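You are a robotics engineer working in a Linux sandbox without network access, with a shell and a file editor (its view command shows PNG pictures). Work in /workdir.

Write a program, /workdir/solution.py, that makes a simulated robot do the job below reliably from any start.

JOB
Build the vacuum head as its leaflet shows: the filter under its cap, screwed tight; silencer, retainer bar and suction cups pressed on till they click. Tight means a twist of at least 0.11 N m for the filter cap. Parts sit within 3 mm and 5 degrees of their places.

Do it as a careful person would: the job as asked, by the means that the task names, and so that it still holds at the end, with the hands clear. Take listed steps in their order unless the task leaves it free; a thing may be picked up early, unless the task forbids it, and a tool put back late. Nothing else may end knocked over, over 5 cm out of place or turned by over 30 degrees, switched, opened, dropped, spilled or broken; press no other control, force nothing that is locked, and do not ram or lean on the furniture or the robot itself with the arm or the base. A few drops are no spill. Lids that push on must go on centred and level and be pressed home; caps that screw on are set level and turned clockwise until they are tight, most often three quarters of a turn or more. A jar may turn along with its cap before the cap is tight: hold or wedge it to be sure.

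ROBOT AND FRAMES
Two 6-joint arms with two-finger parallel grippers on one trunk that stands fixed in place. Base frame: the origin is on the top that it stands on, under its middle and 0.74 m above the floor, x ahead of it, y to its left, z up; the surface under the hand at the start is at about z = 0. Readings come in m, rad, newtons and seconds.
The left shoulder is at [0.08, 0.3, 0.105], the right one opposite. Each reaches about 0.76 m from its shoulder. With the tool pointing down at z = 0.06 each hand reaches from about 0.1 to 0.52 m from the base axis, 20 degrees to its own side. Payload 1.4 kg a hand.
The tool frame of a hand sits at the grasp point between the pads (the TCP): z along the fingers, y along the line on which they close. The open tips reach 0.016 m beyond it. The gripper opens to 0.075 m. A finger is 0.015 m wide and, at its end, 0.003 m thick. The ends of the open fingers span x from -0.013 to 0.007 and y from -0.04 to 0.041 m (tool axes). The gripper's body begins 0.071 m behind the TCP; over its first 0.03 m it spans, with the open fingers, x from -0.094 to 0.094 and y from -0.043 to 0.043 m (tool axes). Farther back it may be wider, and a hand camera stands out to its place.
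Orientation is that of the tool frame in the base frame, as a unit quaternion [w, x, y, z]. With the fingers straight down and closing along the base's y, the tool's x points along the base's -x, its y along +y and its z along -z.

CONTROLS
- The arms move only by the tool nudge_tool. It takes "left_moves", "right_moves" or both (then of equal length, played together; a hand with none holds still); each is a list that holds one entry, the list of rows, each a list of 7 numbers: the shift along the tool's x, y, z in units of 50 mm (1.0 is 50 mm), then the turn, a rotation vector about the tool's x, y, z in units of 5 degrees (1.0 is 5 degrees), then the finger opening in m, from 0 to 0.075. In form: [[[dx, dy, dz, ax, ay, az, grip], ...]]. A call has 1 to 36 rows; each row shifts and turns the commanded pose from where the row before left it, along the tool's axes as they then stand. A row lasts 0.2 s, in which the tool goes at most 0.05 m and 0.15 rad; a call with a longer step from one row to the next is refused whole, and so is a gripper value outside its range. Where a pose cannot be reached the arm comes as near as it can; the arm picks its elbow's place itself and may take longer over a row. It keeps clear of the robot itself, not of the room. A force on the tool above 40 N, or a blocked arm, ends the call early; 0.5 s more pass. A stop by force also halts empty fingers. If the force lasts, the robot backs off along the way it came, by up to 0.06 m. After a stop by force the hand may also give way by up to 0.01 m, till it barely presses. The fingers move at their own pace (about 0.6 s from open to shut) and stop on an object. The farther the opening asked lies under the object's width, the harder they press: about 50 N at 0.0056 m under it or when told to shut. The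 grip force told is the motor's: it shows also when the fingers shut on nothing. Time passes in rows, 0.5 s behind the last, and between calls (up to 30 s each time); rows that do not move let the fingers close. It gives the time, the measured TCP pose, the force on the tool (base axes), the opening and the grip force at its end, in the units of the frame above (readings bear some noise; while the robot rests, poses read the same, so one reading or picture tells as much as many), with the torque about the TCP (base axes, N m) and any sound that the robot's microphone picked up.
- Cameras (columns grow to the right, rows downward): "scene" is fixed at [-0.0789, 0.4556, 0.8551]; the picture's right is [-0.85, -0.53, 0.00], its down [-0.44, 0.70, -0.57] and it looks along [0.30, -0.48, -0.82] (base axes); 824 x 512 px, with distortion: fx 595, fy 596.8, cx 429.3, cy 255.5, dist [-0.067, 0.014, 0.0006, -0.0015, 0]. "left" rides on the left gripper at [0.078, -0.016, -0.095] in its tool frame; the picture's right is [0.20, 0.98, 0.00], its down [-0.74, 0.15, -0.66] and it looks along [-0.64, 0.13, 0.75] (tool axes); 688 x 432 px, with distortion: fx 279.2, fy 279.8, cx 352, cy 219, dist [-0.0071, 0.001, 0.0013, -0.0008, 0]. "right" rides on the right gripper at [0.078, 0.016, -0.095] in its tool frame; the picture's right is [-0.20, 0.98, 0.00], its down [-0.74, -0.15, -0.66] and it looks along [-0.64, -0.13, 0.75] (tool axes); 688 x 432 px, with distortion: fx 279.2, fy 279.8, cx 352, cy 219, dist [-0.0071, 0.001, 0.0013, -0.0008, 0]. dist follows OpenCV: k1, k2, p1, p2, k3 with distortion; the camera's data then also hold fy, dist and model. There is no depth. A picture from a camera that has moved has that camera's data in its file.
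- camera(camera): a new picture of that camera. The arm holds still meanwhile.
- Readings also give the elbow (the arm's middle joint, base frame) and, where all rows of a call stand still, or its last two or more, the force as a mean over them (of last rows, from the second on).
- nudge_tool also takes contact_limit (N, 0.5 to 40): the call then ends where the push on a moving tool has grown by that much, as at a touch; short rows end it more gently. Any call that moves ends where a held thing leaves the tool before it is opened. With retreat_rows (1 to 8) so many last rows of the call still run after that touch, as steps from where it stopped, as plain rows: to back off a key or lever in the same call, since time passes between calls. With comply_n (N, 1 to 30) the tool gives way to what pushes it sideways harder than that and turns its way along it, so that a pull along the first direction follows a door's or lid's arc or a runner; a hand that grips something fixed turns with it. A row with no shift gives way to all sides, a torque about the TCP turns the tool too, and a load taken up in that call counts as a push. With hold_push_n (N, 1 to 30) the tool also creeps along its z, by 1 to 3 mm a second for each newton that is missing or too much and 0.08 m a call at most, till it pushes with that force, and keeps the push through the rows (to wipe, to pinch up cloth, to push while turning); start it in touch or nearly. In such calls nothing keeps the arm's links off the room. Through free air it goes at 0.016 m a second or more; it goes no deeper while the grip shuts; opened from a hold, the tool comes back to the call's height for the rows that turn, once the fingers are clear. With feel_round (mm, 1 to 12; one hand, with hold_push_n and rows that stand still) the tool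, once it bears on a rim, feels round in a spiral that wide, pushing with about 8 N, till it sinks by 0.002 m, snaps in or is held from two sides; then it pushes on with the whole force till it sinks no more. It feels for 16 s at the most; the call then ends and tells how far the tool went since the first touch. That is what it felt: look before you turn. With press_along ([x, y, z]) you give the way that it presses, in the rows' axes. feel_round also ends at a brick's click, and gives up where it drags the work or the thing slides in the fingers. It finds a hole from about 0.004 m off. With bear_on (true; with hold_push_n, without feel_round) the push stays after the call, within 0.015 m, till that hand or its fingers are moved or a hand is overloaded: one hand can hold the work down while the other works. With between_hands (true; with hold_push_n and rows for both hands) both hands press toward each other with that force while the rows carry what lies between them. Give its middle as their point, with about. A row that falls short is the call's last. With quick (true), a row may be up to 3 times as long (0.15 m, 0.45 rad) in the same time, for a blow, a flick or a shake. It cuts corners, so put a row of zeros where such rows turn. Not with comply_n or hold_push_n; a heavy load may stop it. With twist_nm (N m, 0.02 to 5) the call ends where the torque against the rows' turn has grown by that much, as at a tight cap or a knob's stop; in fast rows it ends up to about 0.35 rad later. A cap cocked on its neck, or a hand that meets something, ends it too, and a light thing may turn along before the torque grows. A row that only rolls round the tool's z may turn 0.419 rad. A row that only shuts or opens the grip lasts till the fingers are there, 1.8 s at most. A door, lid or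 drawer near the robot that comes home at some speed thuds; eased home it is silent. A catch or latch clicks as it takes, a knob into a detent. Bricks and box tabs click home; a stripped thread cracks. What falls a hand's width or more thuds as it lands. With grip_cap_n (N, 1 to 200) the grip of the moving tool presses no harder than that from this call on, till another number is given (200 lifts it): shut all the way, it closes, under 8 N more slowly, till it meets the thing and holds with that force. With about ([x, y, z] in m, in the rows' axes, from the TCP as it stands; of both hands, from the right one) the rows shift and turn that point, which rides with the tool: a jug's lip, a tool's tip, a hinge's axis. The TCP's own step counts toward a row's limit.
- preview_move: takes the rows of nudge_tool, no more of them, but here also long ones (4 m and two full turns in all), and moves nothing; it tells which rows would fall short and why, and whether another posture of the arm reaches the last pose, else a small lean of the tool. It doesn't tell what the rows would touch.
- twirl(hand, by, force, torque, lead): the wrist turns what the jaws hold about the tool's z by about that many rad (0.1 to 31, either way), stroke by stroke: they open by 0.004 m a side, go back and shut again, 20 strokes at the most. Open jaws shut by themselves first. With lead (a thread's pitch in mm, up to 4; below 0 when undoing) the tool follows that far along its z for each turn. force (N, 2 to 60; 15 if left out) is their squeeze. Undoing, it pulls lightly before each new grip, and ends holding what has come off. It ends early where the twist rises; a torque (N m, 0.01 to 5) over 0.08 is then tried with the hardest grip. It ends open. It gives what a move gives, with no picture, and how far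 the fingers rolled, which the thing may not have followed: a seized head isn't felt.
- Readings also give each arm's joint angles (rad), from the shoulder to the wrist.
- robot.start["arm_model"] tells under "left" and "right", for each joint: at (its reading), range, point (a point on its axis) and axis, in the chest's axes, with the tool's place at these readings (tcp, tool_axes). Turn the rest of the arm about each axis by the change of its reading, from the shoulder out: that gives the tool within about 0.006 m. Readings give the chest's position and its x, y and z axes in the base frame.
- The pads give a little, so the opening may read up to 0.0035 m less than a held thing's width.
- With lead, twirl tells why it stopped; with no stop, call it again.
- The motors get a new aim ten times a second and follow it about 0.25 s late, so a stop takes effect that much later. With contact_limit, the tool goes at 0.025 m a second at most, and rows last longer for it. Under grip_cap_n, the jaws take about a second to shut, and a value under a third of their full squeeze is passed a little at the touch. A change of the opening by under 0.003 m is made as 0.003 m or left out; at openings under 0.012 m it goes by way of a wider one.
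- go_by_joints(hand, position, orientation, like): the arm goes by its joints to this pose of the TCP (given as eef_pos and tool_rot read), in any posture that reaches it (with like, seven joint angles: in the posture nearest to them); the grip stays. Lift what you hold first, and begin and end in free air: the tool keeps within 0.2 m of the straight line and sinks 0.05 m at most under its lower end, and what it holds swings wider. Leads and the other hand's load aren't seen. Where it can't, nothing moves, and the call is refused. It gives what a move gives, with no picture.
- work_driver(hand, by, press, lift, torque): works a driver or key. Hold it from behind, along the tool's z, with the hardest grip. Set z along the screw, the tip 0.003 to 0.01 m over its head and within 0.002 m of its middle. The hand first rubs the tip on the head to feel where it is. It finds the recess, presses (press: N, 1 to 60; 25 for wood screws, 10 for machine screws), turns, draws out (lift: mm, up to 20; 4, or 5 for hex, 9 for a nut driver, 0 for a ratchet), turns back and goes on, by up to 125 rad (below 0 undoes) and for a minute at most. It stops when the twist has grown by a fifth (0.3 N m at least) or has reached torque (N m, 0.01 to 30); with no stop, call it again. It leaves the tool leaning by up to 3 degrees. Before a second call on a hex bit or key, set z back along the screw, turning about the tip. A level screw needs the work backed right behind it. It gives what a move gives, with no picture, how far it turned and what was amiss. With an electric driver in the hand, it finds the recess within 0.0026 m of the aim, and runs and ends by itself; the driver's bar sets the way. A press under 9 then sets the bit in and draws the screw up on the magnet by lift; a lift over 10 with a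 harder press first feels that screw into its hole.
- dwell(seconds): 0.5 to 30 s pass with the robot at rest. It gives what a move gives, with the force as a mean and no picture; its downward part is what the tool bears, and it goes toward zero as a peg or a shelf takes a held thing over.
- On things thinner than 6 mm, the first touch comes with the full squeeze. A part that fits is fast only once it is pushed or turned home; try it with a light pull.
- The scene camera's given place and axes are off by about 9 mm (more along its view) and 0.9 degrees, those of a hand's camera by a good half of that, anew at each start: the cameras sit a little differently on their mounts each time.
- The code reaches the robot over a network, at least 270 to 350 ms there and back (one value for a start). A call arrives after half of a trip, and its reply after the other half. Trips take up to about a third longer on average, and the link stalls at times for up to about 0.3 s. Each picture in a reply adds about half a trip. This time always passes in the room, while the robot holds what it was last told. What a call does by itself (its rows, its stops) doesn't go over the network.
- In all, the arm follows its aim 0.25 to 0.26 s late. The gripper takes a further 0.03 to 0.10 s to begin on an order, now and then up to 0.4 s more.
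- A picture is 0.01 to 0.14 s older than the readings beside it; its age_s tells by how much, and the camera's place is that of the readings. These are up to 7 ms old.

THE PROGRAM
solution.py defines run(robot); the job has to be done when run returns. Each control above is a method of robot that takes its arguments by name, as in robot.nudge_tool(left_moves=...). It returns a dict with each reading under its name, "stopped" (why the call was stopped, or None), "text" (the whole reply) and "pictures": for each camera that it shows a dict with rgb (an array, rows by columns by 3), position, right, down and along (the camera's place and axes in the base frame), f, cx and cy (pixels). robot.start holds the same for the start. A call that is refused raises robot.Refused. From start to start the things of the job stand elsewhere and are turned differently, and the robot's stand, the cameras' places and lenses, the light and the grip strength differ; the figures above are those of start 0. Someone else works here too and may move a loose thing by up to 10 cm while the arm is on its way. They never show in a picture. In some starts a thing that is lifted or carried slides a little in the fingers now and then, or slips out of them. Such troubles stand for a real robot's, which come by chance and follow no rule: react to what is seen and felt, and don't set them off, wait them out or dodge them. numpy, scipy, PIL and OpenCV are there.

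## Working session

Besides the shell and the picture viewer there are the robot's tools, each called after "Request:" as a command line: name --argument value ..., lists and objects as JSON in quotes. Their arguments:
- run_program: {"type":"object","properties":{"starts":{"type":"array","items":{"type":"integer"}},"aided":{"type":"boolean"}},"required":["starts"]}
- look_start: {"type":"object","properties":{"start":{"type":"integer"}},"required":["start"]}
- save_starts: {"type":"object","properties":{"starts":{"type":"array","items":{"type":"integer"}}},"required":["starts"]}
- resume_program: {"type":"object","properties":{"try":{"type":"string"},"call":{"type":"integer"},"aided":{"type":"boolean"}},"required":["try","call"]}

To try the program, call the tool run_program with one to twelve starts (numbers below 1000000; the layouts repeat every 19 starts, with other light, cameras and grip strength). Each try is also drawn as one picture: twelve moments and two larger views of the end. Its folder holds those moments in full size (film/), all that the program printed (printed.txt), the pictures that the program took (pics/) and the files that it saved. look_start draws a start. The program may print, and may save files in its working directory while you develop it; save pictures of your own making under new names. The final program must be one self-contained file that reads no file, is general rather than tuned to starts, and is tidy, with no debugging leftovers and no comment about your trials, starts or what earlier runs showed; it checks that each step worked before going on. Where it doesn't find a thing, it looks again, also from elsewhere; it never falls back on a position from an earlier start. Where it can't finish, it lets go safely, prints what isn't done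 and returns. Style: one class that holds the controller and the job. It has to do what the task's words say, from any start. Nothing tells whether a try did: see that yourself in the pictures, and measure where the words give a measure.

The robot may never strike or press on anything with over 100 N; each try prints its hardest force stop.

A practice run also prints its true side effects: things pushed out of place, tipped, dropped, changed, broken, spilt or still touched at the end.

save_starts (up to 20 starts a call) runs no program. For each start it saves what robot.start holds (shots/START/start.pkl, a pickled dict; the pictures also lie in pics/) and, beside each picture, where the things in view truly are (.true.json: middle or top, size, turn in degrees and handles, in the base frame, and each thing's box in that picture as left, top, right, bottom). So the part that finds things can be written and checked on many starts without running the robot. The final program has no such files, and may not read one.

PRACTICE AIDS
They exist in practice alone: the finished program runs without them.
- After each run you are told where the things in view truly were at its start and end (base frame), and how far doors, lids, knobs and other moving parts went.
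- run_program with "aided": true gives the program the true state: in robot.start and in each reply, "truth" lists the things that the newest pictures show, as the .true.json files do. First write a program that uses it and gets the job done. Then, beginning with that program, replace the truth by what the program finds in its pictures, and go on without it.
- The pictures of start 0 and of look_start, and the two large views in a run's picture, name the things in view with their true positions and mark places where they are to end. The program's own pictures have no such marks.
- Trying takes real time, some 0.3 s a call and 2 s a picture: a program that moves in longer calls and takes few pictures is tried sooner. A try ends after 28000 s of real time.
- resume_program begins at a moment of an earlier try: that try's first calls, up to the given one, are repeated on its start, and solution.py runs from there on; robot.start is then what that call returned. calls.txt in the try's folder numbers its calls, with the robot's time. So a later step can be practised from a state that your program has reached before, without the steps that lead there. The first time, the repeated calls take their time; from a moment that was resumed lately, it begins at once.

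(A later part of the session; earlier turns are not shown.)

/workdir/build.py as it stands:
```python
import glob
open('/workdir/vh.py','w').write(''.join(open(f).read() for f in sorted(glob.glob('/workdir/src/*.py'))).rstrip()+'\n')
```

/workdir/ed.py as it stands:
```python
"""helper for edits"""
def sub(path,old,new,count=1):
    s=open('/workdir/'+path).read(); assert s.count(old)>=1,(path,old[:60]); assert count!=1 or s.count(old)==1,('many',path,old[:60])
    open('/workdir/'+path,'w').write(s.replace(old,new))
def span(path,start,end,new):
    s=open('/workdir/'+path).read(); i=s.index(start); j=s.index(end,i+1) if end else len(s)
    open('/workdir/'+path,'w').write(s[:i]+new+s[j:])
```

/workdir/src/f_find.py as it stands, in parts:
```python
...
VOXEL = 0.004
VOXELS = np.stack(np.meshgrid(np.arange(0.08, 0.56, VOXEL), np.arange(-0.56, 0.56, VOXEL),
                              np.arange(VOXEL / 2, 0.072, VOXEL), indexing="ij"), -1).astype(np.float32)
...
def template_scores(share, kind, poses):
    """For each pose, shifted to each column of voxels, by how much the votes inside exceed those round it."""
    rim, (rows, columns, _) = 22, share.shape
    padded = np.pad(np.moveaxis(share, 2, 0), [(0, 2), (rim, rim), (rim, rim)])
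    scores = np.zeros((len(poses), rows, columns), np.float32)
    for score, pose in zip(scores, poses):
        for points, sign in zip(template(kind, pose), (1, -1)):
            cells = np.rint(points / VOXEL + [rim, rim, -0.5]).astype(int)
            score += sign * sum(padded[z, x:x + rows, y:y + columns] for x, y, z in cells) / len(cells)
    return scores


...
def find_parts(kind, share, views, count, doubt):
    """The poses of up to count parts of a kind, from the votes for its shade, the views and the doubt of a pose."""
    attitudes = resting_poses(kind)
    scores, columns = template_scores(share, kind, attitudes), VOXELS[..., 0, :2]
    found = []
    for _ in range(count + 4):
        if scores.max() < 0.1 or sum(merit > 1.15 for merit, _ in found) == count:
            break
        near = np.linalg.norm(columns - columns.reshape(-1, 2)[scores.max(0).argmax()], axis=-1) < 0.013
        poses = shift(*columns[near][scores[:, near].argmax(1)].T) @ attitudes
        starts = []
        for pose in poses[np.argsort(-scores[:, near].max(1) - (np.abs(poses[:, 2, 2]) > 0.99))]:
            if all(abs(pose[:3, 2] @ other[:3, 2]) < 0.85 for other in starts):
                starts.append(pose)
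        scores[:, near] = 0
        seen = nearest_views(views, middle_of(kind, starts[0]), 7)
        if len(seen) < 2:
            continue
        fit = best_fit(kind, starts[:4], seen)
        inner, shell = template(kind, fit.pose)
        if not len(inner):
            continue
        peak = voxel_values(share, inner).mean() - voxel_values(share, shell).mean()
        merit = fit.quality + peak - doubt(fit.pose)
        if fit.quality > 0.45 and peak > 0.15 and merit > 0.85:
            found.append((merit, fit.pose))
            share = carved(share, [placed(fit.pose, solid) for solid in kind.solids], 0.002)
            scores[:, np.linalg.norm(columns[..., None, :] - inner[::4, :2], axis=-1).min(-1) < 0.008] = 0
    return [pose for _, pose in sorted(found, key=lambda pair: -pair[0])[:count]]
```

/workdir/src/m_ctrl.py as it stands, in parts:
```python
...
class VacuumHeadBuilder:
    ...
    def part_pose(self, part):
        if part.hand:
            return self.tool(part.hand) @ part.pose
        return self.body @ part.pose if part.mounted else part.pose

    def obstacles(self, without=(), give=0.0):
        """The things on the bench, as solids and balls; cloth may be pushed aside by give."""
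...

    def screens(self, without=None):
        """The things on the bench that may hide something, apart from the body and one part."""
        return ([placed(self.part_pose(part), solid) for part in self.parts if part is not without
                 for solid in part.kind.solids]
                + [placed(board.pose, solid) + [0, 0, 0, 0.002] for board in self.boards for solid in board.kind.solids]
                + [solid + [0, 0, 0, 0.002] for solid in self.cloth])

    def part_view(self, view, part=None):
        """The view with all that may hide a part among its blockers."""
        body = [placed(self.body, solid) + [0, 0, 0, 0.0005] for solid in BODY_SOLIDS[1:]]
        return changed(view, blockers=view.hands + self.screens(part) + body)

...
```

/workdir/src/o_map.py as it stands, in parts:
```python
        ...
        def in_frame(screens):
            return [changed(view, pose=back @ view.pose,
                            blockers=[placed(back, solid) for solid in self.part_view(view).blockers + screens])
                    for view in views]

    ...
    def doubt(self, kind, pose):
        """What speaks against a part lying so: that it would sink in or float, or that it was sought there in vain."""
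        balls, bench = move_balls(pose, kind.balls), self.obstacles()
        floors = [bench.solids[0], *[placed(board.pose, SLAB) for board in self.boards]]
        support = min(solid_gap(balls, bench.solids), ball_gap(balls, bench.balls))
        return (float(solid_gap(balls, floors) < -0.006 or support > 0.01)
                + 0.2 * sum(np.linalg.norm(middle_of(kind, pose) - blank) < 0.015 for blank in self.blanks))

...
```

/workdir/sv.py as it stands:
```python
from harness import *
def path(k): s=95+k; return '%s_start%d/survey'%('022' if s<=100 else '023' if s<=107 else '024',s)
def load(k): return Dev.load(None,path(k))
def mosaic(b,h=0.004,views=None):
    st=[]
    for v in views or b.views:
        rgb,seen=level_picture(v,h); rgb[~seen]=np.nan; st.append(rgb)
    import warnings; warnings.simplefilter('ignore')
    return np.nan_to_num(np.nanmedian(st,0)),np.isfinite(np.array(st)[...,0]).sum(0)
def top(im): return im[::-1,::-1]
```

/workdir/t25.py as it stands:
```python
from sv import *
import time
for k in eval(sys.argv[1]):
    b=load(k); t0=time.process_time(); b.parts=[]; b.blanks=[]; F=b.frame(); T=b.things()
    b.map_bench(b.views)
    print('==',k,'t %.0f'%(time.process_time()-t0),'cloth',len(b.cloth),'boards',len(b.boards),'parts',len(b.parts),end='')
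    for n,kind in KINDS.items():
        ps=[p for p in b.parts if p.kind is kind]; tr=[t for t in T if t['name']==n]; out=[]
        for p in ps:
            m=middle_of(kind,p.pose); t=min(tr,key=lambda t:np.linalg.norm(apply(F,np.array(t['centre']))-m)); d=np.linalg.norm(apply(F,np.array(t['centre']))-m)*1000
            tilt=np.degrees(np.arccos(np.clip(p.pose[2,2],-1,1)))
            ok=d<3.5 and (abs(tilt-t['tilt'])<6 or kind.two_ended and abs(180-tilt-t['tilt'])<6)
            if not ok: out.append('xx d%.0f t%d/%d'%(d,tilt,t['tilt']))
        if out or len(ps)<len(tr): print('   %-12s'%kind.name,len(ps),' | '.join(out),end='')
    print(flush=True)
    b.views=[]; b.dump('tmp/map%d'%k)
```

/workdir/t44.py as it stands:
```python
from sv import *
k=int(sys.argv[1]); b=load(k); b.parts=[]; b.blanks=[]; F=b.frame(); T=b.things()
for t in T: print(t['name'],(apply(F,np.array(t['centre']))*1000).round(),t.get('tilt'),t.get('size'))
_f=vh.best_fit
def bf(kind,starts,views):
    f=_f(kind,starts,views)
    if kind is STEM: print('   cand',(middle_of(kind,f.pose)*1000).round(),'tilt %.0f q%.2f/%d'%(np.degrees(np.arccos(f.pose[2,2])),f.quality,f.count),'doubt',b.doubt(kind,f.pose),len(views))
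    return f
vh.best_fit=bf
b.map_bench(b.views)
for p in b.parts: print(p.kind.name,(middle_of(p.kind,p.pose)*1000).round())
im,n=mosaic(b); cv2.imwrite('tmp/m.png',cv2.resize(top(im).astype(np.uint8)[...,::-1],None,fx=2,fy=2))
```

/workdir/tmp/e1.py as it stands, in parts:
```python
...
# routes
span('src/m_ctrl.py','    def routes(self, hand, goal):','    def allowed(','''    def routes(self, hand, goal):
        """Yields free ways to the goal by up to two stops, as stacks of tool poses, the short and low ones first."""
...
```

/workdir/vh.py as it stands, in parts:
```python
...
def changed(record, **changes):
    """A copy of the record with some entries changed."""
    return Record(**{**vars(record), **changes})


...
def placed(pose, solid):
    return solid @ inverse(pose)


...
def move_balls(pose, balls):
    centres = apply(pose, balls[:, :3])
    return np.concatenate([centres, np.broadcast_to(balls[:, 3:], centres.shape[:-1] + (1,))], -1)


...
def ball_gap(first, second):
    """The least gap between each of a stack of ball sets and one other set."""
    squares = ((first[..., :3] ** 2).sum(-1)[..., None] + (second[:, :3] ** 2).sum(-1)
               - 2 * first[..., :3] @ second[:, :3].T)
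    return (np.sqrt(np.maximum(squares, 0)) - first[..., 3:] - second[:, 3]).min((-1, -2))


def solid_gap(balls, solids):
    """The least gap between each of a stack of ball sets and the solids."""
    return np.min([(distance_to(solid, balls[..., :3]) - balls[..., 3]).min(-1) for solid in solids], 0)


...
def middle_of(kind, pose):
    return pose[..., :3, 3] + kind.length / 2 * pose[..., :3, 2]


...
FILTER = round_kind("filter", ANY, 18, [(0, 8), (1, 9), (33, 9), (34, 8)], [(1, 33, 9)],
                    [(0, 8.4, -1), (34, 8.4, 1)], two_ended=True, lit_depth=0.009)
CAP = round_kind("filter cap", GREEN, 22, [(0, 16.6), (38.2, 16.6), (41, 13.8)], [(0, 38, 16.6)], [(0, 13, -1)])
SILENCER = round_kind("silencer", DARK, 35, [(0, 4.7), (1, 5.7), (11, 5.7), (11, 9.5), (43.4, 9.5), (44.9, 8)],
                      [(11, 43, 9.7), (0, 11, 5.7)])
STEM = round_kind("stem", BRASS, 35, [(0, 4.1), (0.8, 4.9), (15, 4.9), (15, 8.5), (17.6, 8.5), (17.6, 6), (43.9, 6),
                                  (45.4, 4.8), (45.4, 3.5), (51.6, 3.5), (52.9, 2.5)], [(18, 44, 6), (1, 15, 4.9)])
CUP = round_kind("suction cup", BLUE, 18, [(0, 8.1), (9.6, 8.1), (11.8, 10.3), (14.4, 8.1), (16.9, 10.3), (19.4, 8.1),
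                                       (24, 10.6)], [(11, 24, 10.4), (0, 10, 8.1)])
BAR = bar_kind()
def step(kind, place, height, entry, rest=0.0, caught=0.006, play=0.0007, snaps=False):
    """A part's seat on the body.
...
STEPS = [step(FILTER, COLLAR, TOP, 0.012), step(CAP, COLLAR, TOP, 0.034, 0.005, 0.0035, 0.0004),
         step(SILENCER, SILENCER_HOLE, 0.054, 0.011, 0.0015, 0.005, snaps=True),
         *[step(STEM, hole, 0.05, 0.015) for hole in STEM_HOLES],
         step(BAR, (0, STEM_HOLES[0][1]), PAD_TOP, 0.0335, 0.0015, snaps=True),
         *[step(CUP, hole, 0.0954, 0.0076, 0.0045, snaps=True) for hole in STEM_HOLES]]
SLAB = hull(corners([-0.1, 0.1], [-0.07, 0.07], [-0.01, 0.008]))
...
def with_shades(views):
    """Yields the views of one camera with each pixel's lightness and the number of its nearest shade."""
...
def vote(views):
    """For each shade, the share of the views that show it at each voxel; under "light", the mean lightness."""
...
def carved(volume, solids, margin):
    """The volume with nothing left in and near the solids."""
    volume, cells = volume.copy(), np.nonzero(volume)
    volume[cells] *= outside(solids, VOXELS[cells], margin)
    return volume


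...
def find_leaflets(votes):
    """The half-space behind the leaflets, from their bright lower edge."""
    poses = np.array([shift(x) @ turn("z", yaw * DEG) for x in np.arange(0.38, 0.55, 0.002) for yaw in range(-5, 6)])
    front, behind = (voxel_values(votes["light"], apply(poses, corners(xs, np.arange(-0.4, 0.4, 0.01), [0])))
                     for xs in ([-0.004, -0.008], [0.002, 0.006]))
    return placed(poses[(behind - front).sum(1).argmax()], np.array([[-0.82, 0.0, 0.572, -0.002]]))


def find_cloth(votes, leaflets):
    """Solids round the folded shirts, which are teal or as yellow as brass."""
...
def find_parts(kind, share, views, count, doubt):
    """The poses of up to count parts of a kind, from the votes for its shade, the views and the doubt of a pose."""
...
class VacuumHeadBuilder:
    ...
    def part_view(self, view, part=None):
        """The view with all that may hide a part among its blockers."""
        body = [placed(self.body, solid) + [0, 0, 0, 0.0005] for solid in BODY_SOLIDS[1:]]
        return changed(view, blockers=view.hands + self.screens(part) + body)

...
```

View /workdir/tmp/m.png

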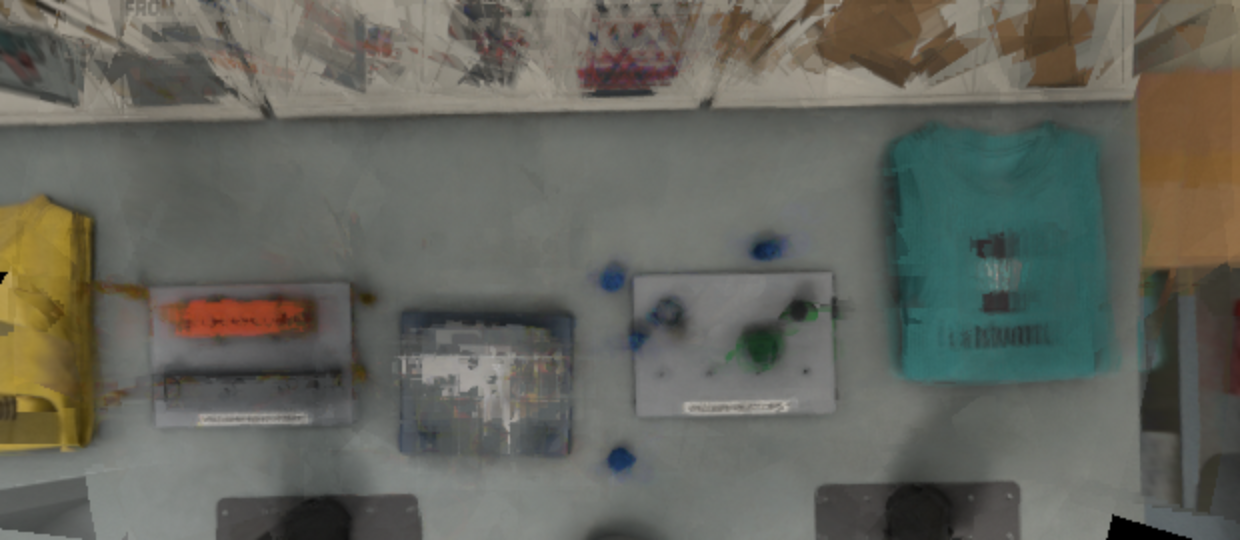

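```bash
cd /workdir; diff <(sed -n '/def map_bench/,/def loose_parts/p' tmp/src_029/o_map.py) <(sed -n '/def map_bench/,/def loose_parts/p' src/o_map.py); diff tmp/src_029/f_find.py src/f_find.py
```

```text
13,14c13,14
<         self.seek_parts(views, solids, [self.leaflets] + [solid - [0, 0, 0, 0.003] for solid in self.cloth], 0.0)
<         for height in (0.02, TOP):
---
>         for offset in SEARCH_SHIFTS:
>             shirts = [] if offset[2] else [solid - [0, 0, 0, 0.003] for solid in self.cloth]
16c16
<                 self.seek_parts(views, solids, [self.leaflets], height)
---
>                 self.seek_parts(views, solids + BASES, [self.leaflets, *shirts], shift(*offset))
18,20c18,20
<     def seek_parts(self, views, solids, masks, height):
<         """Adds the missing parts that rest at about that height outside the solids and show beside the masks."""
<         drop = shift(z=-height)
---
>     def seek_parts(self, views, solids, masks, frame):
>         """Adds the missing parts that rest on a frame's floor outside the solids and show beside the masks."""
>         back = inverse(frame)
22,24c22,24
<         def lowered(screens):
<             return [changed(view, pose=drop @ view.pose,
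<                             blockers=[placed(drop, solid) for solid in self.part_view(view).blockers + screens])
---
>         def in_frame(screens):
>             return [changed(view, pose=back @ view.pose,
>                             blockers=[placed(back, solid) for solid in self.part_view(view).blockers + screens])
27c27
<         votes = vote(lowered(masks))
---
>         votes = vote(in_frame(masks))
32,34c32,43
<                 share = carved(votes[kind.name], [placed(drop, solid) for solid in solids + known], 0.001)
<                 self.parts += [Record(kind=kind, pose=inverse(drop) @ pose, hand=None, mounted=False, step=None)
<                                for pose in find_parts(kind, share, lowered([]), missing)]
---
>                 share = carved(votes[kind.name], [placed(back, solid) for solid in solids + known], 0.001)
>                 poses = find_parts(kind, share, in_frame([]), missing, lambda pose: self.doubt(kind, frame @ pose))
>                 self.parts += [Record(kind=kind, pose=frame @ pose, hand=None, mounted=False, step=None)
>                                for pose in poses]
> 
>     def doubt(self, kind, pose):
>         """What speaks against a part lying so: that it would sink in or float, or that it was sought there in vain."""
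>         balls, bench = move_balls(pose, kind.balls), self.obstacles()
>         floors = [bench.solids[0], *[placed(board.pose, SLAB) for board in self.boards]]
>         support = min(solid_gap(balls, bench.solids), ball_gap(balls, bench.balls))
>         return (float(solid_gap(balls, floors) < -0.006 or support > 0.01)
>                 + 0.2 * sum(np.linalg.norm(middle_of(kind, pose) - blank) < 0.015 for blank in self.blanks))
175,176c175,176
< def find_parts(kind, share, views, count):
<     """The poses of up to count parts of a kind, from the votes for its shade and from the views."""
---
> def find_parts(kind, share, views, count, doubt):
>     """The poses of up to count parts of a kind, from the votes for its shade, the views and the doubt of a pose."""
190c190,193
<         fit = best_fit(kind, starts[:4], nearest_views(views, middle_of(kind, starts[0]), 7))
---
>         seen = nearest_views(views, middle_of(kind, starts[0]), 7)
>         if len(seen) < 2:
>             continue
>         fit = best_fit(kind, starts[:4], seen)
195,196c198,200
<         if fit.quality > 0.45 and peak > 0.15 and fit.quality + peak > 0.85:
<             found.append((fit.quality + peak, fit.pose))
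---
>         merit = fit.quality + peak - doubt(fit.pose)
>         if fit.quality > 0.45 and peak > 0.15 and merit > 0.85:
>             found.append((merit, fit.pose))
```

```bash
cd /workdir; cat > t45.py <<'EOF'
from sv import *
k=int(sys.argv[1]); b=load(k); b.parts=[]; b.blanks=[]; b.boards=[]; b.cloth=[]
views = [shades for hand in SIDE for shades in with_shades([b.part_view(view) for view in b.views if view.hand == hand])]
votes=vote(views)
ims=[top(votes['stem'][...,z]) for z in (1,5,9,13)]
cv2.imwrite('tmp/m.png',cv2.resize((np.vstack(ims)*255).astype(np.uint8),None,fx=3,fy=2.2,interpolation=cv2.INTER_NEAREST))
print(len(views)); 
for c in find_cloth(votes,find_leaflets(votes)): print(c.shape)
EOF
export OMP_NUM_THREADS=1 OPENBLAS_NUM_THREADS=1; python3 t45.py 15
```

```text
32
(19, 4)
```

View /workdir/tmp/m.png

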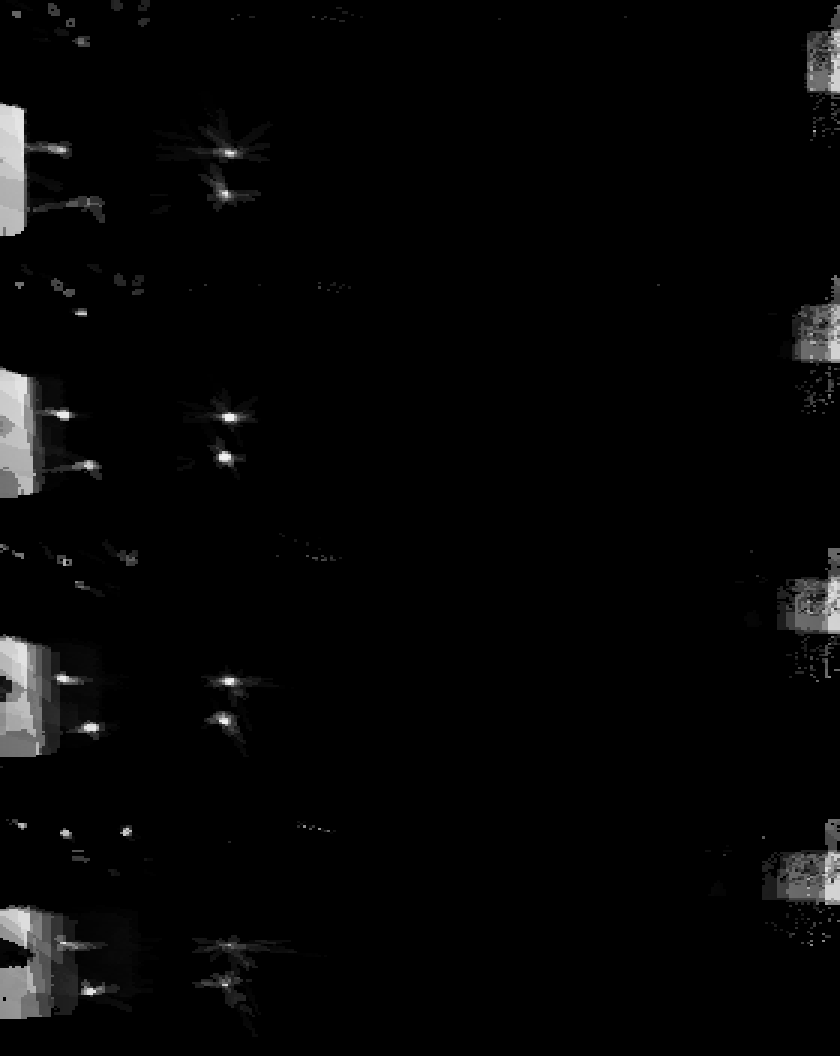

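```bash
cd /workdir; cat > tmp/e3.py <<'EOF'
from ed import *
F='src/f_find.py'
sub(F,"np.arange(-0.56, 0.56, VOXEL)","np.arange(-0.6, 0.6, VOXEL)")
sub(F,"[(0, 2), (rim, rim), (rim, rim)])","[(0, 2), (rim, rim), (rim, rim)], \"edge\")")
sub(F,"for _ in range(count + 4):","for _ in range(count + 6):")
EOF
PYTHONPATH=. python3 tmp/e3.py; python3 build.py; grep -n 'GRID' src/*.py
export OMP_NUM_THREADS=1 OPENBLAS_NUM_THREADS=1
(python3 t25.py 'range(0,10)' > tmp/d0.txt 2>&1 &  python3 t25.py 'range(10,19)' > tmp/d1.txt 2>&1; wait); cat tmp/d0.txt tmp/d1.txt
```

```text
src/d_body.py:35:GRID = np.stack(np.meshgrid(np.arange(0.04, 0.58, CELL), np.arange(-0.62, 0.62, CELL), indexing="ij"), -1)
src/d_body.py:40:    points = np.dstack([GRID, np.full(GRID.shape[:2], height)])
src/d_body.py:45:    covered = cv2.resize(cv2.dilate(covered, np.ones((3, 3))), GRID.shape[1::-1], interpolation=cv2.INTER_NEAREST)
src/d_body.py:55:        peaks.append((scores[cell], shift(*GRID[cell]) @ turn("z", angle)))
src/f_find.py:95:    points = np.dstack([GRID, np.full(GRID.shape[:2], 0.007)])
== 0 t 21 cloth 2 boards 2 parts 12
== 1 t 23 cloth 2 boards 2 parts 12
== 2 t 23 cloth 2 boards 2 parts 12
== 3 t 30 cloth 4 boards 2 parts 12
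== 4 t 41 cloth 2 boards 2 parts 12
== 5 t 39 cloth 3 boards 2 parts 12
== 6 t 24 cloth 2 boards 2 parts 12
== 7 t 23 cloth 2 boards 2 parts 12
== 8 t 22 cloth 2 boards 2 parts 12
== 9 t 22 cloth 2 boards 2 parts 12
== 10 t 22 cloth 2 boards 2 parts 12
== 11 t 56 cloth 2 boards 2 parts 12
== 12 t 45 cloth 2 boards 2 parts 12
== 13 t 21 cloth 2 boards 2 parts 12
== 14 t 23 cloth 2 boards 2 parts 12
== 15 t 30 cloth 3 boards 2 parts 12   stem         4 xx d95 t94/0
== 16 t 22 cloth 2 boards 2 parts 12
== 17 t 23 cloth 2 boards 2 parts 12
== 18 t 19 cloth 2 boards 2 parts 12
```

```bash
cd /workdir; export OMP_NUM_THREADS=1 OPENBLAS_NUM_THREADS=1; python3 t44.py 15 | tail -32; sed -n 1,200p src/b_vision.py
```

```text
suction cup [239. -19.  20.] 0 [0.021, 0.021, 0.024]
suction cup [296.   6.  12.] 0 [0.021, 0.021, 0.024]
suction cup [ 327. -146.   12.] 0 [0.021, 0.021, 0.024]
filter cap [ 231. -141.   25.] 90 [0.034, 0.034, 0.041]
silencer [ 267. -178.   32.] 0 [0.02, 0.02, 0.045]
teal t-shirt [ 314. -374.   11.] None None
stem board [226. 365.  13.] 0 [0.2, 0.14, 0.026]
box leaflet [ 569. -301.  133.] 0 [0.42, 0.193, 0.265]
cup board [ 234. -115.   10.] 0 [0.2, 0.14, 0.02]
yellow t-shirt [246. 625.  11.] None None
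   cand [280. 252.  27.] tilt 0 q0.90/399 doubt 0.0 7
   cand [285. 474.  27.] tilt 1 q0.83/489 doubt 0.0 7
   cand [207. 258.  27.] tilt 0 q0.89/514 doubt 0.0 7
   cand [270. 539.   7.] tilt 67 q0.47/425 doubt 1.0 7
   cand [164. 524.  18.] tilt 94 q0.66/367 doubt 0.0 4
   cand [261. 535.  11.] tilt 89 q0.43/371 doubt 0.0 5
   cand [ 472. -567.   23.] tilt 132 q0.09/397 doubt 0.0 7
   cand [285. 474.  27.] tilt 1 q0.83/492 doubt 0.0 7
   cand [260. 535.   6.] tilt 106 q0.48/409 doubt 0.0 6
   cand [155. 540.   7.] tilt 114 q0.48/381 doubt 0.0 4
retainer bar [259. 367.  20.]
filter cap [ 231. -141.   25.]
suction cup [297.   7.  12.]
suction cup [120.  -1.  13.]
suction cup [ 327. -146.   11.]
suction cup [239. -19.  20.]
stem [280. 252.  27.]
stem [207. 258.  27.]
stem [285. 474.  27.]
stem [164. 524.  18.]
silencer [ 268. -178.   30.]
filter [244. -59.  25.]

# ---------------------------------------------------------------- pictures

ANY, DARK, BRIGHT = np.zeros(3), np.full(3, -0.33), np.full(3, 0.33)
BRASS, BLUE = np.array([0.25, 0.35, -0.6]), np.array([-0.55, 0.0, 0.55])
GREEN, ORANGE = np.array([-0.45, 0.8, -0.35]), np.array([0.6, -0.3, -0.3])
NO_FIT = Record(pose=np.eye(4), information=np.zeros((6, 6)), quality=0.0, count=0)


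def make_view(picture):
    """A picture with its lens data and the camera's pose as read."""
    axes = np.array([picture["right"], picture["down"], picture["along"]], float).T
    pose = shift(*picture["position"])
    pose[:3, :3] = Rotation.from_matrix(axes).as_matrix()
    return Record(rgb=cv2.GaussianBlur(np.asarray(picture["rgb"], np.uint8), (0, 0), 0.6), pose=pose,
                  focal=np.array([picture["f"], picture.get("fy", picture["f"])]),
                  centre=np.array([picture["cx"], picture["cy"]]),
                  dist=np.array(picture.get("dist", np.zeros(5)), float), blockers=[])


def project(view, points):
    """The pixels of world points; those behind or far beside the camera land outside the picture."""
    local = (points - view.pose[:3, 3]) @ view.pose[:3, :3]
    depth = np.maximum(local[..., 2], 1e-3)
    x, y = np.clip(local[..., 0] / depth, -2, 2), np.clip(local[..., 1] / depth, -2, 2)
    k1, k2, p1, p2, k3 = view.dist
    r = x * x + y * y
    gain = 1 + r * (k1 + r * (k2 + r * k3))
    return view.centre + view.focal * np.stack([x * gain + 2 * p1 * x * y + p2 * (r + 2 * x * x),
                                                y * gain + p1 * (r + 2 * y * y) + 2 * p2 * x * y], -1)


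def inside(view, pixels, border=3):
    return np.all((pixels > border) & (pixels < np.array(view.rgb.shape[1::-1]) - 1 - border), -1)


def sample(image, pixels, how=cv2.INTER_LINEAR):
    """The image's values at a two-dimensional array of pixels."""
    values = cv2.remap(image, pixels.astype(np.float32), None, how, borderMode=cv2.BORDER_REPLICATE)
    return values.astype(np.float32)


def circle_edge(x, y, z, radius, count):
    """Points, tangents and outward directions of a level circle."""
    angles = (np.arange(count) + 0.5) * 2 * np.pi / count
    outward = np.c_[np.cos(angles), np.sin(angles), np.zeros(count)]
    return np.array([x, y, z]) + radius * outward, np.cross(UP, outward), outward


def box_edge(xs, ys, z, spacing):
    """Points, tangents and outward directions of a level rectangle."""
    loop = corners(xs, ys, [z])[[0, 2, 3, 1, 0]]
    points, tangents = [], []
    for start, end in zip(loop, loop[1:]):
        count = max(2, int(np.linalg.norm(end - start) / spacing))
        points.append(np.linspace(start, end, count + 2)[1:-1])
        tangents.append(np.tile(unit(end - start), (count, 1)))
    return np.vstack(points), np.vstack(tangents), np.cross(np.vstack(tangents), UP)


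def upright_edges(xs, ys, zs):
    """Points, tangents and outward directions of the upright edges of a box round the origin."""
    points = corners(xs, ys, zs)
    return points, np.tile(UP, (len(points), 1)), unit(np.sign(points) * [1, 1, 0])


def edge_model(edges, solids=()):
    """Joins (edge, look, side) entries; side 1 keeps the edge where it faces the eye, -1 where it faces away."""
    points, tangents, outward = (np.vstack([edge[k] for edge, _, _ in edges]) for k in range(3))
    looks = np.vstack([np.tile(look, (len(edge[0]), 1)) for edge, look, _ in edges])
    sides = np.concatenate([np.full(len(edge[0]), side) for edge, _, side in edges])

    def outline(eye):
        facing = np.sum(unit(eye - points) * outward, 1)
        keep = ((sides == 0) | (sides * facing > 0.08)) & ~hidden(points, eye, solids)
        normals = np.cross(points - eye, tangents)
        normals *= np.sign(np.sum(normals * outward, 1))[:, None]
        return points[keep], normals[keep], looks[keep]

    return outline


def meets_profile(profile, points, eye):
    """Which lines of sight through the points meet the round solid with this (z, radius) profile."""
    (low, radius), (rise, growth) = profile[:-1].T, np.diff(profile, axis=0).T
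    slope = growth / np.maximum(rise, 1e-9)
    x, y, z = points.T[:, :, None]
    dx, dy, dz = unit(points - eye).T[:, :, None]
    dz = np.where(np.abs(dz) < 1e-6, 1e-6, dz)
    ends = np.sort([(low - z) / dz, (low + rise - z) / dz], 0)
    width, widening = radius + slope * (z - low), slope * dz
    a, b = dx * dx + dy * dy - widening ** 2, x * dx + y * dy - width * widening
    t = np.array([*ends, np.clip(-b / np.maximum(a, 1e-9), *ends)])
    return ((a * t * t + 2 * b * t + x * x + y * y - width ** 2 < 0).any(0) & (rise > 0)).any(1)


def round_outline(profile, look, holes=()):
    """The silhouette of a round part about its z, and the dark holes (z, radius, facing) in its ends."""
    rims = [circle_edge(0, 0, z, radius, 12 + int(radius / 0.0006)) for z, radius in profile]
    rim_points, rim_tangents, rim_outward = (np.vstack([rim[k] for rim in rims]) for k in range(3))
    sides = np.array([(*point, (end[1] - start[1]) / (end[0] - start[0])) for start, end in zip(profile, profile[1:])
                      for point in np.linspace(start, end, int((end[0] - start[0]) / 0.002) + 2)[1:-1]] * 2)
    heights, radii, slopes = sides.T
    flanks = np.repeat([1, -1], len(sides) // 2)
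    hole_edges = [(circle_edge(0, 0, z, radius, 10 + int(radius / MM)), z, facing) for z, radius, facing in holes]

    def outline(eye):
        cosine = (radii + slopes * (eye[2] - heights)) / max(np.hypot(eye[0], eye[1]), 1e-9)
        angles = np.arctan2(eye[1], eye[0]) + flanks * np.arccos(np.clip(cosine, -1, 1))
        outward = np.c_[np.cos(angles), np.sin(angles), np.zeros(len(angles))]
        real = np.abs(cosine) < 1
        points = np.vstack([rim_points, (radii[:, None] * outward + heights[:, None] * UP)[real]])
        normals = np.vstack([np.cross(rim_points - eye, rim_tangents), (outward - slopes[:, None] * UP)[real]])
        normals = unit(normals * np.sign(np.sum(normals * np.vstack([rim_outward, outward[real]]), 1))[:, None])
        keep = ~meets_profile(profile, points + 0.0002 * normals, eye)
        found = [(points[keep], normals[keep], np.tile(look, (keep.sum(), 1)))]
        for (points, tangents, outward), z, facing in hole_edges:
            if facing * unit(eye - z * UP)[2] > 0.45:
                normals = np.cross(points - eye, tangents)
                found.append((points, normals * np.sign(np.sum(normals * outward, 1))[:, None],
                              np.tile(DARK * look.any(), (len(points), 1))))
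        return tuple(np.vstack(column) for column in zip(*found))

    return outline


def moved_outline(outline, pose):
    back = inverse(pose)

    def moved(eye):
        points, normals, looks = outline(apply(back, eye))
        return apply(pose, points), normals @ back[:3, :3], looks

    return moved


def visible_outline(view, outline, pose):
    """The outline's points that the view can show: (points, pixels, picture normals, pixel gradients, looks)."""
    local = inverse(view.pose) @ pose
    points, normals, looks = outline(inverse(local)[:3, 3])
    world = apply(pose, points)
    pixels = project(view, world)
    keep = inside(view, pixels, 5) & ~hidden(world, view.pose[:3, 3], view.blockers)
    across = (normals @ local[:3, :3].T)[:, :2]
    length = np.maximum(np.linalg.norm(across, axis=1), 1e-12)
    slopes = normals * (view.focal[0] / (length * np.maximum(apply(local, points)[:, 2], 1e-3)))[:, None]
    return points[keep], pixels[keep], unit(across)[keep], slopes[keep], looks[keep]


def contrast(inner, outer, looks):
    """How clearly the colour changes from inner to outer in the way that the looks expect, from 0 to 1."""
    change = np.log(inner + 12) - np.log(outer + 12)
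    expected = np.where(looks.any(-1), np.sum(change * looks, -1), np.abs(change).mean(-1))
    return np.clip(expected / 0.2, 0, 1)


def find_edges(view, pixels, across, looks, reach):
    """Seeks an edge along each normal; gives the offsets in pixels and the edges' clearness."""
    steps = np.arange(-reach - 2, reach + 2.1, 0.5)
    line = pixels[:, None] + steps[:, None] * across[:, None]
    along = 0.8 * across[:, None, ::-1] * [1, -1]
    colours = np.maximum(sum(sample(view.rgb, line + k * along, cv2.INTER_CUBIC) for k in (-1, 0, 1)) / 3, 0)
    slope = np.linalg.norm(colours[:, 4:-2] - colours[:, 2:-4], axis=2)
    before, peak, after = slope[:, :-2], slope[:, 1:-1], slope[:, 2:]
    clear = contrast(colours[:, 1:-7], colours[:, 7:-1], looks[:, None]) * ((peak >= before) & (peak > after))
    offsets = steps[4:-4] + 0.25 * (after - before) / np.maximum(2 * peak - before - after, 1e-6)
    merit = clear * peak ** 0.3 * np.exp(-0.5 * (steps[4:-4] / reach) ** 2)
    best = np.arange(len(pixels)), merit.argmax(1)
    return np.clip(offsets[best], -reach, reach), np.where(clear[best] > 0.2, clear[best], 0.0)


def fit_outline(views, outline, guess, spread, reaches, start=None, wobble=1e-5):
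    """Fits a thing's pose to its edges in the views.

    spread is the guess's uncertainty in the thing's axes and wobble that of each camera's place. The result has
    the pose, the information that the pictures gave on it, the share of the outline that was found (quality)
    and the number of its points in view (count).
    """
    pose = guess if start is None else start
    prior = np.diag(np.r_[np.asarray(spread, float), 0.25, np.full(3 * len(views), wobble)] ** -2.0)
    drift = np.zeros(len(prior))
    result = changed(NO_FIT, pose=pose)
    for reach in reaches:
        found = []
        for k, view in enumerate(views):
            own = slice(7 + 3 * k, 10 + 3 * k)
            points, pixels, across, slopes, looks = visible_outline(view, outline, pose @ shift(*drift[own]))
            if len(points):
                rows = np.c_[slopes, np.cross(points, slopes), np.ones(len(points)),
                             np.zeros((len(points), 3 * len(views)))]
                rows[:, own] = slopes
                found.append((rows, *find_edges(view, pixels, across, looks, reach)))
        if not found:
            break
        rows, offsets, clear = (np.concatenate(column) for column in zip(*found))
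        drift[:6], step = to_step(inverse(guess) @ pose), np.zeros(len(prior))
        for scale in np.geomspace(reach, max(0.4, reach / 6), 6):
            weights = clear / (1 + ((offsets - rows @ step) / scale) ** 2) ** 2 / max(0.7, reach / 3) ** 2
            normal = rows.T @ (weights[:, None] * rows) + prior
            step = np.linalg.solve(normal, rows.T @ (weights * offsets) - prior @ drift)
```

```bash
cd /workdir; sed -n '/^def hull/,/^def arm_frames/p' src/a_geom.py | head -90; cat src/c_hand.py src/d_body.py
```

```text
def hull(points):
    """The convex solid round the points, as rows (normal, offset) of its faces."""
    return np.unique(ConvexHull(points).equations.round(6), axis=0)


def corners(xs, ys, zs):
    return np.array(list(product(xs, ys, zs)), float)


def prism(radius, low, high, x=0.0, y=0.0):
    """The corners of an upright many-sided prism round a cylinder."""
    angles = np.arange(10) * np.pi / 5
    ring = radius / np.cos(np.pi / 10) * np.c_[np.cos(angles), np.sin(angles)] + [x, y]
    return np.array([[*point, z] for point in ring for z in (low, high)])


def placed(pose, solid):
    return solid @ inverse(pose)


def distance_to(solid, points):
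    """A lower bound of the points' distances from a solid; below zero inside it."""
    return (points @ solid[:, :3].T + solid[:, 3]).max(-1)


def hidden(points, eye, solids):
    """Which points have one of the solids between them and the eye."""
    covered = np.zeros(len(points), bool)
    for solid in solids:
        near, far = points @ solid[:, :3].T + solid[:, 3], solid[:, :3] @ eye + solid[:, 3]
        cross = near / np.where(near == far, 1e-12, near - far)
        enter = np.where(near > 0, np.where(far > 0, 1.0, cross), 0.0).max(1)
        leave = np.where(far > 0, np.where(near > 0, 0.0, cross), 1.0).min(1)
        covered |= enter < leave
    return covered


# ---------------------------------------------------------------- arm

SHOULDER = (0.06, 0.3, 0.105)
SHOULDER_OFFSET, UPPER_ARM, FOREARM, FOREARM_BEND, WRIST = 0.02, 0.264, 0.2523, 0.2405, 0.074
WRIST_TO_TCP = shift(0.044, 0.0, 0.1662)
JOINT_LOW = np.array([-2.0, -1.53, 0.04, -1.53, -1.53, -2.05])
JOINT_HIGH = np.array([2.0, 2.05, 3.05, 1.53, 1.53, 2.05])
JOINT_STIFFNESS = np.array([300.0, 300.0, 300.0, 10.0, 10.0, 10.0])  # N m for each rad


def arm_frames(hand, joints):

# ---------------------------------------------------------------- hand

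FULL_OPENING = 0.075
MOUNT = {"left": to_pose([0.078, -0.0163, -0.0945, -0.5995, -0.4879, 1.3045]),
         "right": to_pose([0.078, 0.0163, -0.0945, -0.514, -0.6327, 1.6896])}
FINGER_BACK = MM * np.array([(6.3, 3.3, 11.4), (6.3, 5.3, 0.5), (6.5, 7.9, -13.7), (6.5, 14.7, -29.8),
                             (6.7, 19.3, -41.4), (6.3, 22.8, -48.6)])
FINGER_SLOPE = MM * np.array([(2.1, 0.1, 15.7), (-5, 0.1, 15.5), (-17.3, 0.1, 1.6), (-26.2, 0.7, -8.2),
                              (-39, 1.5, -22.7), (-51, 2.3, -36.1)])
FINGER_SECTIONS = MM * np.array([(-5, 3, 2.5, 16), (-9, 6.5, 3.5, 11), (-31, 6.5, 8, -14), (-76, 6.5, 25, -60),
                                 (-90, 6.5, 25, -76)])  # least x, greatest x, thickness, z
FINGERTIP = 0.016


def finger_outline(opening):
    edges = []
    for side, (line, outward) in product((1, -1), ((FINGER_BACK, 1), (FINGER_SLOPE, -1))):
        line = (line + [0, opening / 2, 0]) * [1, side, 1]
        for start, end in zip(line, line[1:]):
            edge = (np.linspace(start, end, 11)[1::2], np.tile(unit(end - start), (5, 1)),
                    np.tile([0, side * outward, 0.3], (5, 1)))
            edges.append((edge, DARK, 0))
    return edge_model(edges)


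def beads(start, end, radius, spacing):
    """A row of balls (x, y, z, radius) from start to end."""
    count = int(np.linalg.norm(np.subtract(end, start)) / spacing) + 2
    return np.c_[np.linspace(start, end, count), np.full(count, radius)]


@lru_cache(maxsize=None)
def hand_shape(hand, opening_mm):
    """The hand in the tool frame: convex solids, and balls along its edges."""
    solids, balls = [], []
    for side in (1, -1):
        rings = [corners([low, high], [opening_mm * MM / 2, opening_mm * MM / 2 + thick], [z]) * [1, side, 1]
                 for low, high, thick, z in FINGER_SECTIONS]
        for first, second, spacing in zip(rings, rings[1:], (0.01, 0.007, 0.016, 0.02)):
            balls += [beads(a, b, 0.0, spacing)[:-1] for a, b in zip(first, second)]
        balls += [beads(rings[-1][k], rings[-1][k + 2], 0.0, 0.025) for k in (0, 1)]
        solids += [hull(np.vstack(rings[:3])), hull(np.vstack(rings[2:]))]
    palm = corners([-0.094, 0.007], [-0.048, 0.048], [-0.105, -0.071])
    solids += [hull(palm), hull(prism(0.036, -0.2, -0.1, x=-0.044))]
    balls += [beads(palm[k], palm[k + step], 0.0, 0.025) for k, step in ((1, 2), (5, 2), (0, 2), (4, 2))]
    balls += [beads((-0.044, 0, -0.125), (-0.044, 0, -0.17), 0.036, 0.03)]
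    camera = MOUNT[hand][:3, 3] - 0.008 * MOUNT[hand][:3, 2]
    return Record(solids=solids, edges=np.vstack(balls),
                  camera=np.vstack([[*camera, 0.019], beads(camera, (-0.02, 0, -0.13), 0.009, 0.018)[1:]]))


def move_balls(pose, balls):
    centres = apply(pose, balls[:, :3])
    return np.concatenate([centres, np.broadcast_to(balls[:, 3:], centres.shape[:-1] + (1,))], -1)


def link_balls(hand, joints):
    """Balls that cover the arm's links, for (stacks of) joint angles."""
    shoulder, elbow, end, _, _ = arm_frames(hand, joints)
    return np.concatenate([move_balls(shoulder, beads((0, 0, 0.1), (0, 0, UPPER_ARM), 0.05, 0.06)),
                           move_balls(elbow, beads((0, 0, 0.05), (0, 0, FOREARM), 0.045, 0.06)),
                           move_balls(end, np.array([[0, 0, WRIST, 0.04], [-0.05, 0, WRIST, 0.04]]))], -2)


def ball_gap(first, second):
    """The least gap between each of a stack of ball sets and one other set."""
    squares = ((first[..., :3] ** 2).sum(-1)[..., None] + (second[:, :3] ** 2).sum(-1)
               - 2 * first[..., :3] @ second[:, :3].T)
    return (np.sqrt(np.maximum(squares, 0)) - first[..., 3:] - second[:, 3]).min((-1, -2))


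def solid_gap(balls, solids):
    """The least gap between each of a stack of ball sets and the solids."""
    return np.min([(distance_to(solid, balls[..., :3]) - balls[..., 3]).min(-1) for solid in solids], 0)


def hand_gaps(first, second, poses):
    """The gaps between the fingers, and between the rest, of two hands with the second at poses in the first."""
    fingers, bodies = [], [ball_gap(move_balls(poses, second.camera), first.camera)]
    for fixed, moved, carry in ((first, second, poses), (second, first, inverse(poses))):
        edges = move_balls(carry, moved.edges)
        fingers.append(solid_gap(edges, fixed.solids[:4]))
        bodies += [solid_gap(edges, fixed.solids[4:]), solid_gap(move_balls(carry, moved.camera), fixed.solids)]
    return np.min(fingers, 0), np.min(bodies, 0)


def hand_pose(point, heading, pitch):
    """The tool at a point, its fingers leaning by pitch from straight down toward the compass heading."""
    return shift(*point) @ turn("z", heading) @ turn("y", np.pi - pitch)


def row_size(start, end, stride):
    """The step between two poses, as a share of what one row may cover."""
    step = to_step(inverse(start) @ end)
    return max(np.linalg.norm(step[:3]) / stride, np.linalg.norm(step[3:]) / min(0.135, 6 * stride))


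BASES = [hull(np.vstack(points) + [0.06, 0.3 * side, 0]) for side in (1, -1)
         for points in (corners([-0.042, 0.042], [-0.105, 0.105], [-0.01, 0.022]), prism(0.055, 0, 0.15))]
BASES.append(hull(prism(0.06, -0.01, 0.3)))
FIXTURES = np.vstack([beads((0.06, 0.3, 0.03), (0.06, 0.3, 0.12), 0.062, 0.04),
                      beads((0.06, -0.3, 0.03), (0.06, -0.3, 0.12), 0.062, 0.04),
                      beads((0.0, 0.0, 0.03), (0.0, 0.0, 0.3), 0.065, 0.06)])


# ---------------------------------------------------------------- body and boards

TOP = 0.065
STEM_HOLES = [(x * MM, -0.031) for x in (-42, -14, 14, 42)]
SILENCER_HOLE, COLLAR = (0.040, 0.031), (-0.036, 0.031)
PADS = [(-0.0667, -0.0557), (0.0557, 0.0667)]
PAD_YS, PAD_TOP, COLLAR_TOP = (-0.0445, -0.0177), 0.0695, 0.077
BODY_SOLIDS = [hull(corners([-0.085, 0.085], [-0.07, 0.07], [-0.01, 0.012])),
               hull(corners([-0.07, 0.07], [-0.055, 0.055], [0, TOP])), hull(prism(0.0127, 0.06, COLLAR_TOP, *COLLAR)),
               *[hull(corners(xs, PAD_YS, [0.06, PAD_TOP])) for xs in PADS]]
BLOCK = (-0.0702, 0.0702), (-0.0552, 0.0552)
BODY_CORES = [hull(corners([-0.0695, 0.0695], [-0.0545, 0.0545], [0.027, 0.0645])),
              hull(prism(0.0115, 0.06, 0.0765, *COLLAR)),
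              *[hull(corners(np.add(xs, [MM, -MM]), np.add(PAD_YS, [MM, -MM]), [0.06, 0.069])) for xs in PADS]]
BODY_SIDES = edge_model([(box_edge(*BLOCK, TOP, 0.004), ANY, 1), (box_edge(*BLOCK, 0.0255, 0.007), BRIGHT, 1),
                         (upright_edges(*BLOCK, np.arange(0.03, 0.063, 0.004)), ANY, 0),
                         (box_edge((-0.085, 0.085), (-0.07, 0.07), 0.0108, 0.006), DARK, -1),
                         *[(box_edge(xs, PAD_YS, PAD_TOP, 0.004), DARK, -1) for xs in PADS]], BODY_CORES)
BODY_TOP = edge_model([(box_edge(*BLOCK, TOP, 0.004), ANY, -1),
                       *[(circle_edge(*hole, TOP, 0.0052, 14), DARK, 0) for hole in STEM_HOLES],
                       (circle_edge(*SILENCER_HOLE, TOP, 0.0061, 16), DARK, 0),
                       (circle_edge(*COLLAR, COLLAR_TOP, 0.00925, 20), DARK, 0),
                       *[(box_edge(xs, PAD_YS, TOP, 0.004), DARK, 1) for xs in PADS]], BODY_CORES)
BODY_COLLAR = moved_outline(round_outline(np.array([(TOP, 0.01265), (COLLAR_TOP, 0.01265)]), BRASS), shift(*COLLAR))


def body_outline(eye):
    """The body's edges; those on its top count only if it isn't seen edge-on."""
    pieces = [BODY_SIDES, BODY_COLLAR] + [BODY_TOP] * bool(unit(eye - TOP * UP)[2] > 0.14)
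    return tuple(np.vstack(column) for column in zip(*(piece(eye) for piece in pieces)))


CELL = 0.002
GRID = np.stack(np.meshgrid(np.arange(0.04, 0.58, CELL), np.arange(-0.62, 0.62, CELL), indexing="ij"), -1)


def level_picture(view, height):
    """The view laid out on the grid at that height, and where on it the view sees well."""
    points = np.dstack([GRID, np.full(GRID.shape[:2], height)])
    pixels = project(view, points)
    eye = view.pose[:3, 3]
    coarse = points[::2, ::2]
    covered = hidden(coarse.reshape(-1, 3), eye, view.blockers).reshape(coarse.shape[:2]).astype(np.uint8)
    covered = cv2.resize(cv2.dilate(covered, np.ones((3, 3))), GRID.shape[1::-1], interpolation=cv2.INTER_NEAREST)
    return sample(view.rgb, pixels), inside(view, pixels) & (covered == 0) & (unit(eye - points)[..., 2] > 0.3)


def best_placements(score_at, angles, count):
    """The best level poses for a score map that depends on the angle, each well apart from the better ones."""
    peaks = []
    for angle in angles:
        scores = score_at(angle)
        cell = np.unravel_index(scores.argmax(), scores.shape)
        peaks.append((scores[cell], shift(*GRID[cell]) @ turn("z", angle)))
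    chosen = []
    for _, pose in sorted(peaks, key=lambda peak: -peak[0]):
        if all(np.linalg.norm(to_step(inverse(other) @ pose) * [1, 1, 1, 0, 0, 0.1]) > 0.015 for other in chosen):
            chosen.append(pose)
    return chosen[:count]


def gathered(image, spots, angle):
    """For each cell, the sum of the image at the spots turned by the angle round it."""
    offsets = np.rint(np.asarray(spots) @ turn("z", angle)[:2, :2].T / CELL).astype(int)
    return sum(np.roll(image, -offset, (0, 1)) for offset in offsets)


def body_guesses(view):
    """Level poses at which the pattern of the body's top shows in a view."""
    rgb, seen = level_picture(view, TOP + 0.003)
    if not seen.any():
        return []
    logs = np.log(rgb + 12)
    light = logs.mean(2)
    spots = np.clip(cv2.morphologyEx(light, cv2.MORPH_BLACKHAT, np.ones((11, 11))) / 0.5, 0, 1) * seen
    plain = cv2.blur(np.where(seen, 0.3 - spots - (light < np.median(light[seen]) - 0.3), 0), (3, 3))
    spots = cv2.blur(cv2.dilate(spots, np.ones((3, 3))), (3, 3))
    colour = logs @ BRASS
    brass = cv2.blur(np.clip((colour - np.median(colour[seen])) / 0.3, 0, 1) * seen, (9, 9))
    marks = STEM_HOLES + [SILENCER_HOLE] + [(np.mean(xs), y) for xs in PADS for y in (-0.039, -0.023)]
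    blank = [(x, y) for x in (-0.045, -0.015, 0.015, 0.045) for y in (-0.012, 0.006)] + [(0, 0.03), (0.015, 0.04)]
    return best_placements(lambda angle: gathered(spots, marks, angle) + gathered(plain, blank, angle)
                           + 4 * gathered(brass, [COLLAR], angle), np.arange(0, 360, 4) * DEG, 4)
```

```bash
cd /workdir; cat > tmp/e4.py <<'EOF'
from ed import *
M='src/m_ctrl.py'; O='src/o_map.py'
span(M,"    def screens(","    def part_view",'''    def part_solids(self, without=None):
        return [placed(self.part_pose(part), solid) for part in self.parts if part is not without
                for solid in part.kind.solids]

    def screens(self, without=None):
        """The things on the bench that may hide something, apart from the body and one part."""
        boards = [placed(board.pose, solid) for board in self.boards for solid in board.kind.solids]
        return self.part_solids(without) + [solid + [0, 0, 0, 0.002] for solid in boards + self.cloth]

''')
span(O,"        def in_frame(screens):","    def doubt",'''        def in_frame(screens):
            screens = [placed(back, solid) for solid in screens]
            return [changed(view, pose=back @ view.pose,
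                            blockers=[placed(back, solid) for solid in view.blockers] + screens) for view in views]

        votes = vote(in_frame(masks + self.part_solids()))
        for kind in (BAR, CAP, CUP, STEM, SILENCER, FILTER):
            missing = sum(step.kind is kind for step in STEPS) - sum(part.kind is kind for part in self.parts)
            if missing:
                share = carved(votes[kind.name], [placed(back, solid) for solid in solids + self.part_solids()], 0.001)
                poses = find_parts(kind, share, in_frame(self.screens()), missing,
                                   lambda pose: self.doubt(kind, frame @ pose))
                self.parts += [Record(kind=kind, pose=frame @ pose, hand=None, mounted=False, step=None)
                               for pose in poses]

''')
span(O,"    def doubt","    def loose_parts",'''    def doubt(self, kind, pose):
        """What speaks against a part lying so: it would sink in or float, may be a shirt's fold, or was not there."""
        balls, bench = move_balls(pose, kind.balls), self.obstacles()
        floors = [bench.solids[0], *[placed(board.pose, SLAB) for board in self.boards]]
        support = min(solid_gap(balls, bench.solids), ball_gap(balls, bench.balls))
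        folds = sum(kind is STEM and solid_gap(balls, [shirt]) < -0.006 for shirt in self.cloth)
        misses = sum(np.linalg.norm(middle_of(kind, pose) - blank) < 0.015 for blank in self.blanks)
        return (solid_gap(balls, floors) < -0.006 or support > 0.01) + 0.3 * folds + 0.2 * misses

''')
EOF
PYTHONPATH=. python3 tmp/e4.py; python3 build.py; cat ed.py
export OMP_NUM_THREADS=1 OPENBLAS_NUM_THREADS=1
(python3 t25.py 'range(0,10)' > tmp/d0.txt 2>&1 &  python3 t25.py 'range(10,19)' > tmp/d1.txt 2>&1; wait); cat tmp/d0.txt tmp/d1.txt
```

```text
"""helper for edits"""
def sub(path,old,new,count=1):
    s=open('/workdir/'+path).read(); assert s.count(old)>=1,(path,old[:60]); assert count!=1 or s.count(old)==1,('many',path,old[:60])
    open('/workdir/'+path,'w').write(s.replace(old,new))
def span(path,start,end,new):
    s=open('/workdir/'+path).read(); i=s.index(start); j=s.index(end,i+1) if end else len(s)
    open('/workdir/'+path,'w').write(s[:i]+new+s[j:])
== 0 t 20 cloth 2 boards 2 parts 12
== 1 t 31 cloth 2 boards 2 parts 12
== 2 t 21 cloth 2 boards 2 parts 12
== 3 t 28 cloth 4 boards 2 parts 12
== 4 t 22 cloth 2 boards 2 parts 12
== 5 t 36 cloth 3 boards 2 parts 12
== 6 t 22 cloth 2 boards 2 parts 12
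== 7 t 21 cloth 2 boards 2 parts 12
== 8 t 19 cloth 2 boards 2 parts 12
== 9 t 21 cloth 2 boards 2 parts 12
== 10 t 21 cloth 2 boards 2 parts 12
== 11 t 33 cloth 2 boards 2 parts 12
== 12 t 21 cloth 2 boards 2 parts 12
== 13 t 19 cloth 2 boards 2 parts 12
== 14 t 22 cloth 2 boards 2 parts 12
== 15 t 19 cloth 3 boards 2 parts 12
== 16 t 21 cloth 2 boards 2 parts 12
== 17 t 21 cloth 2 boards 2 parts 12
== 18 t 18 cloth 2 boards 2 parts 12
```

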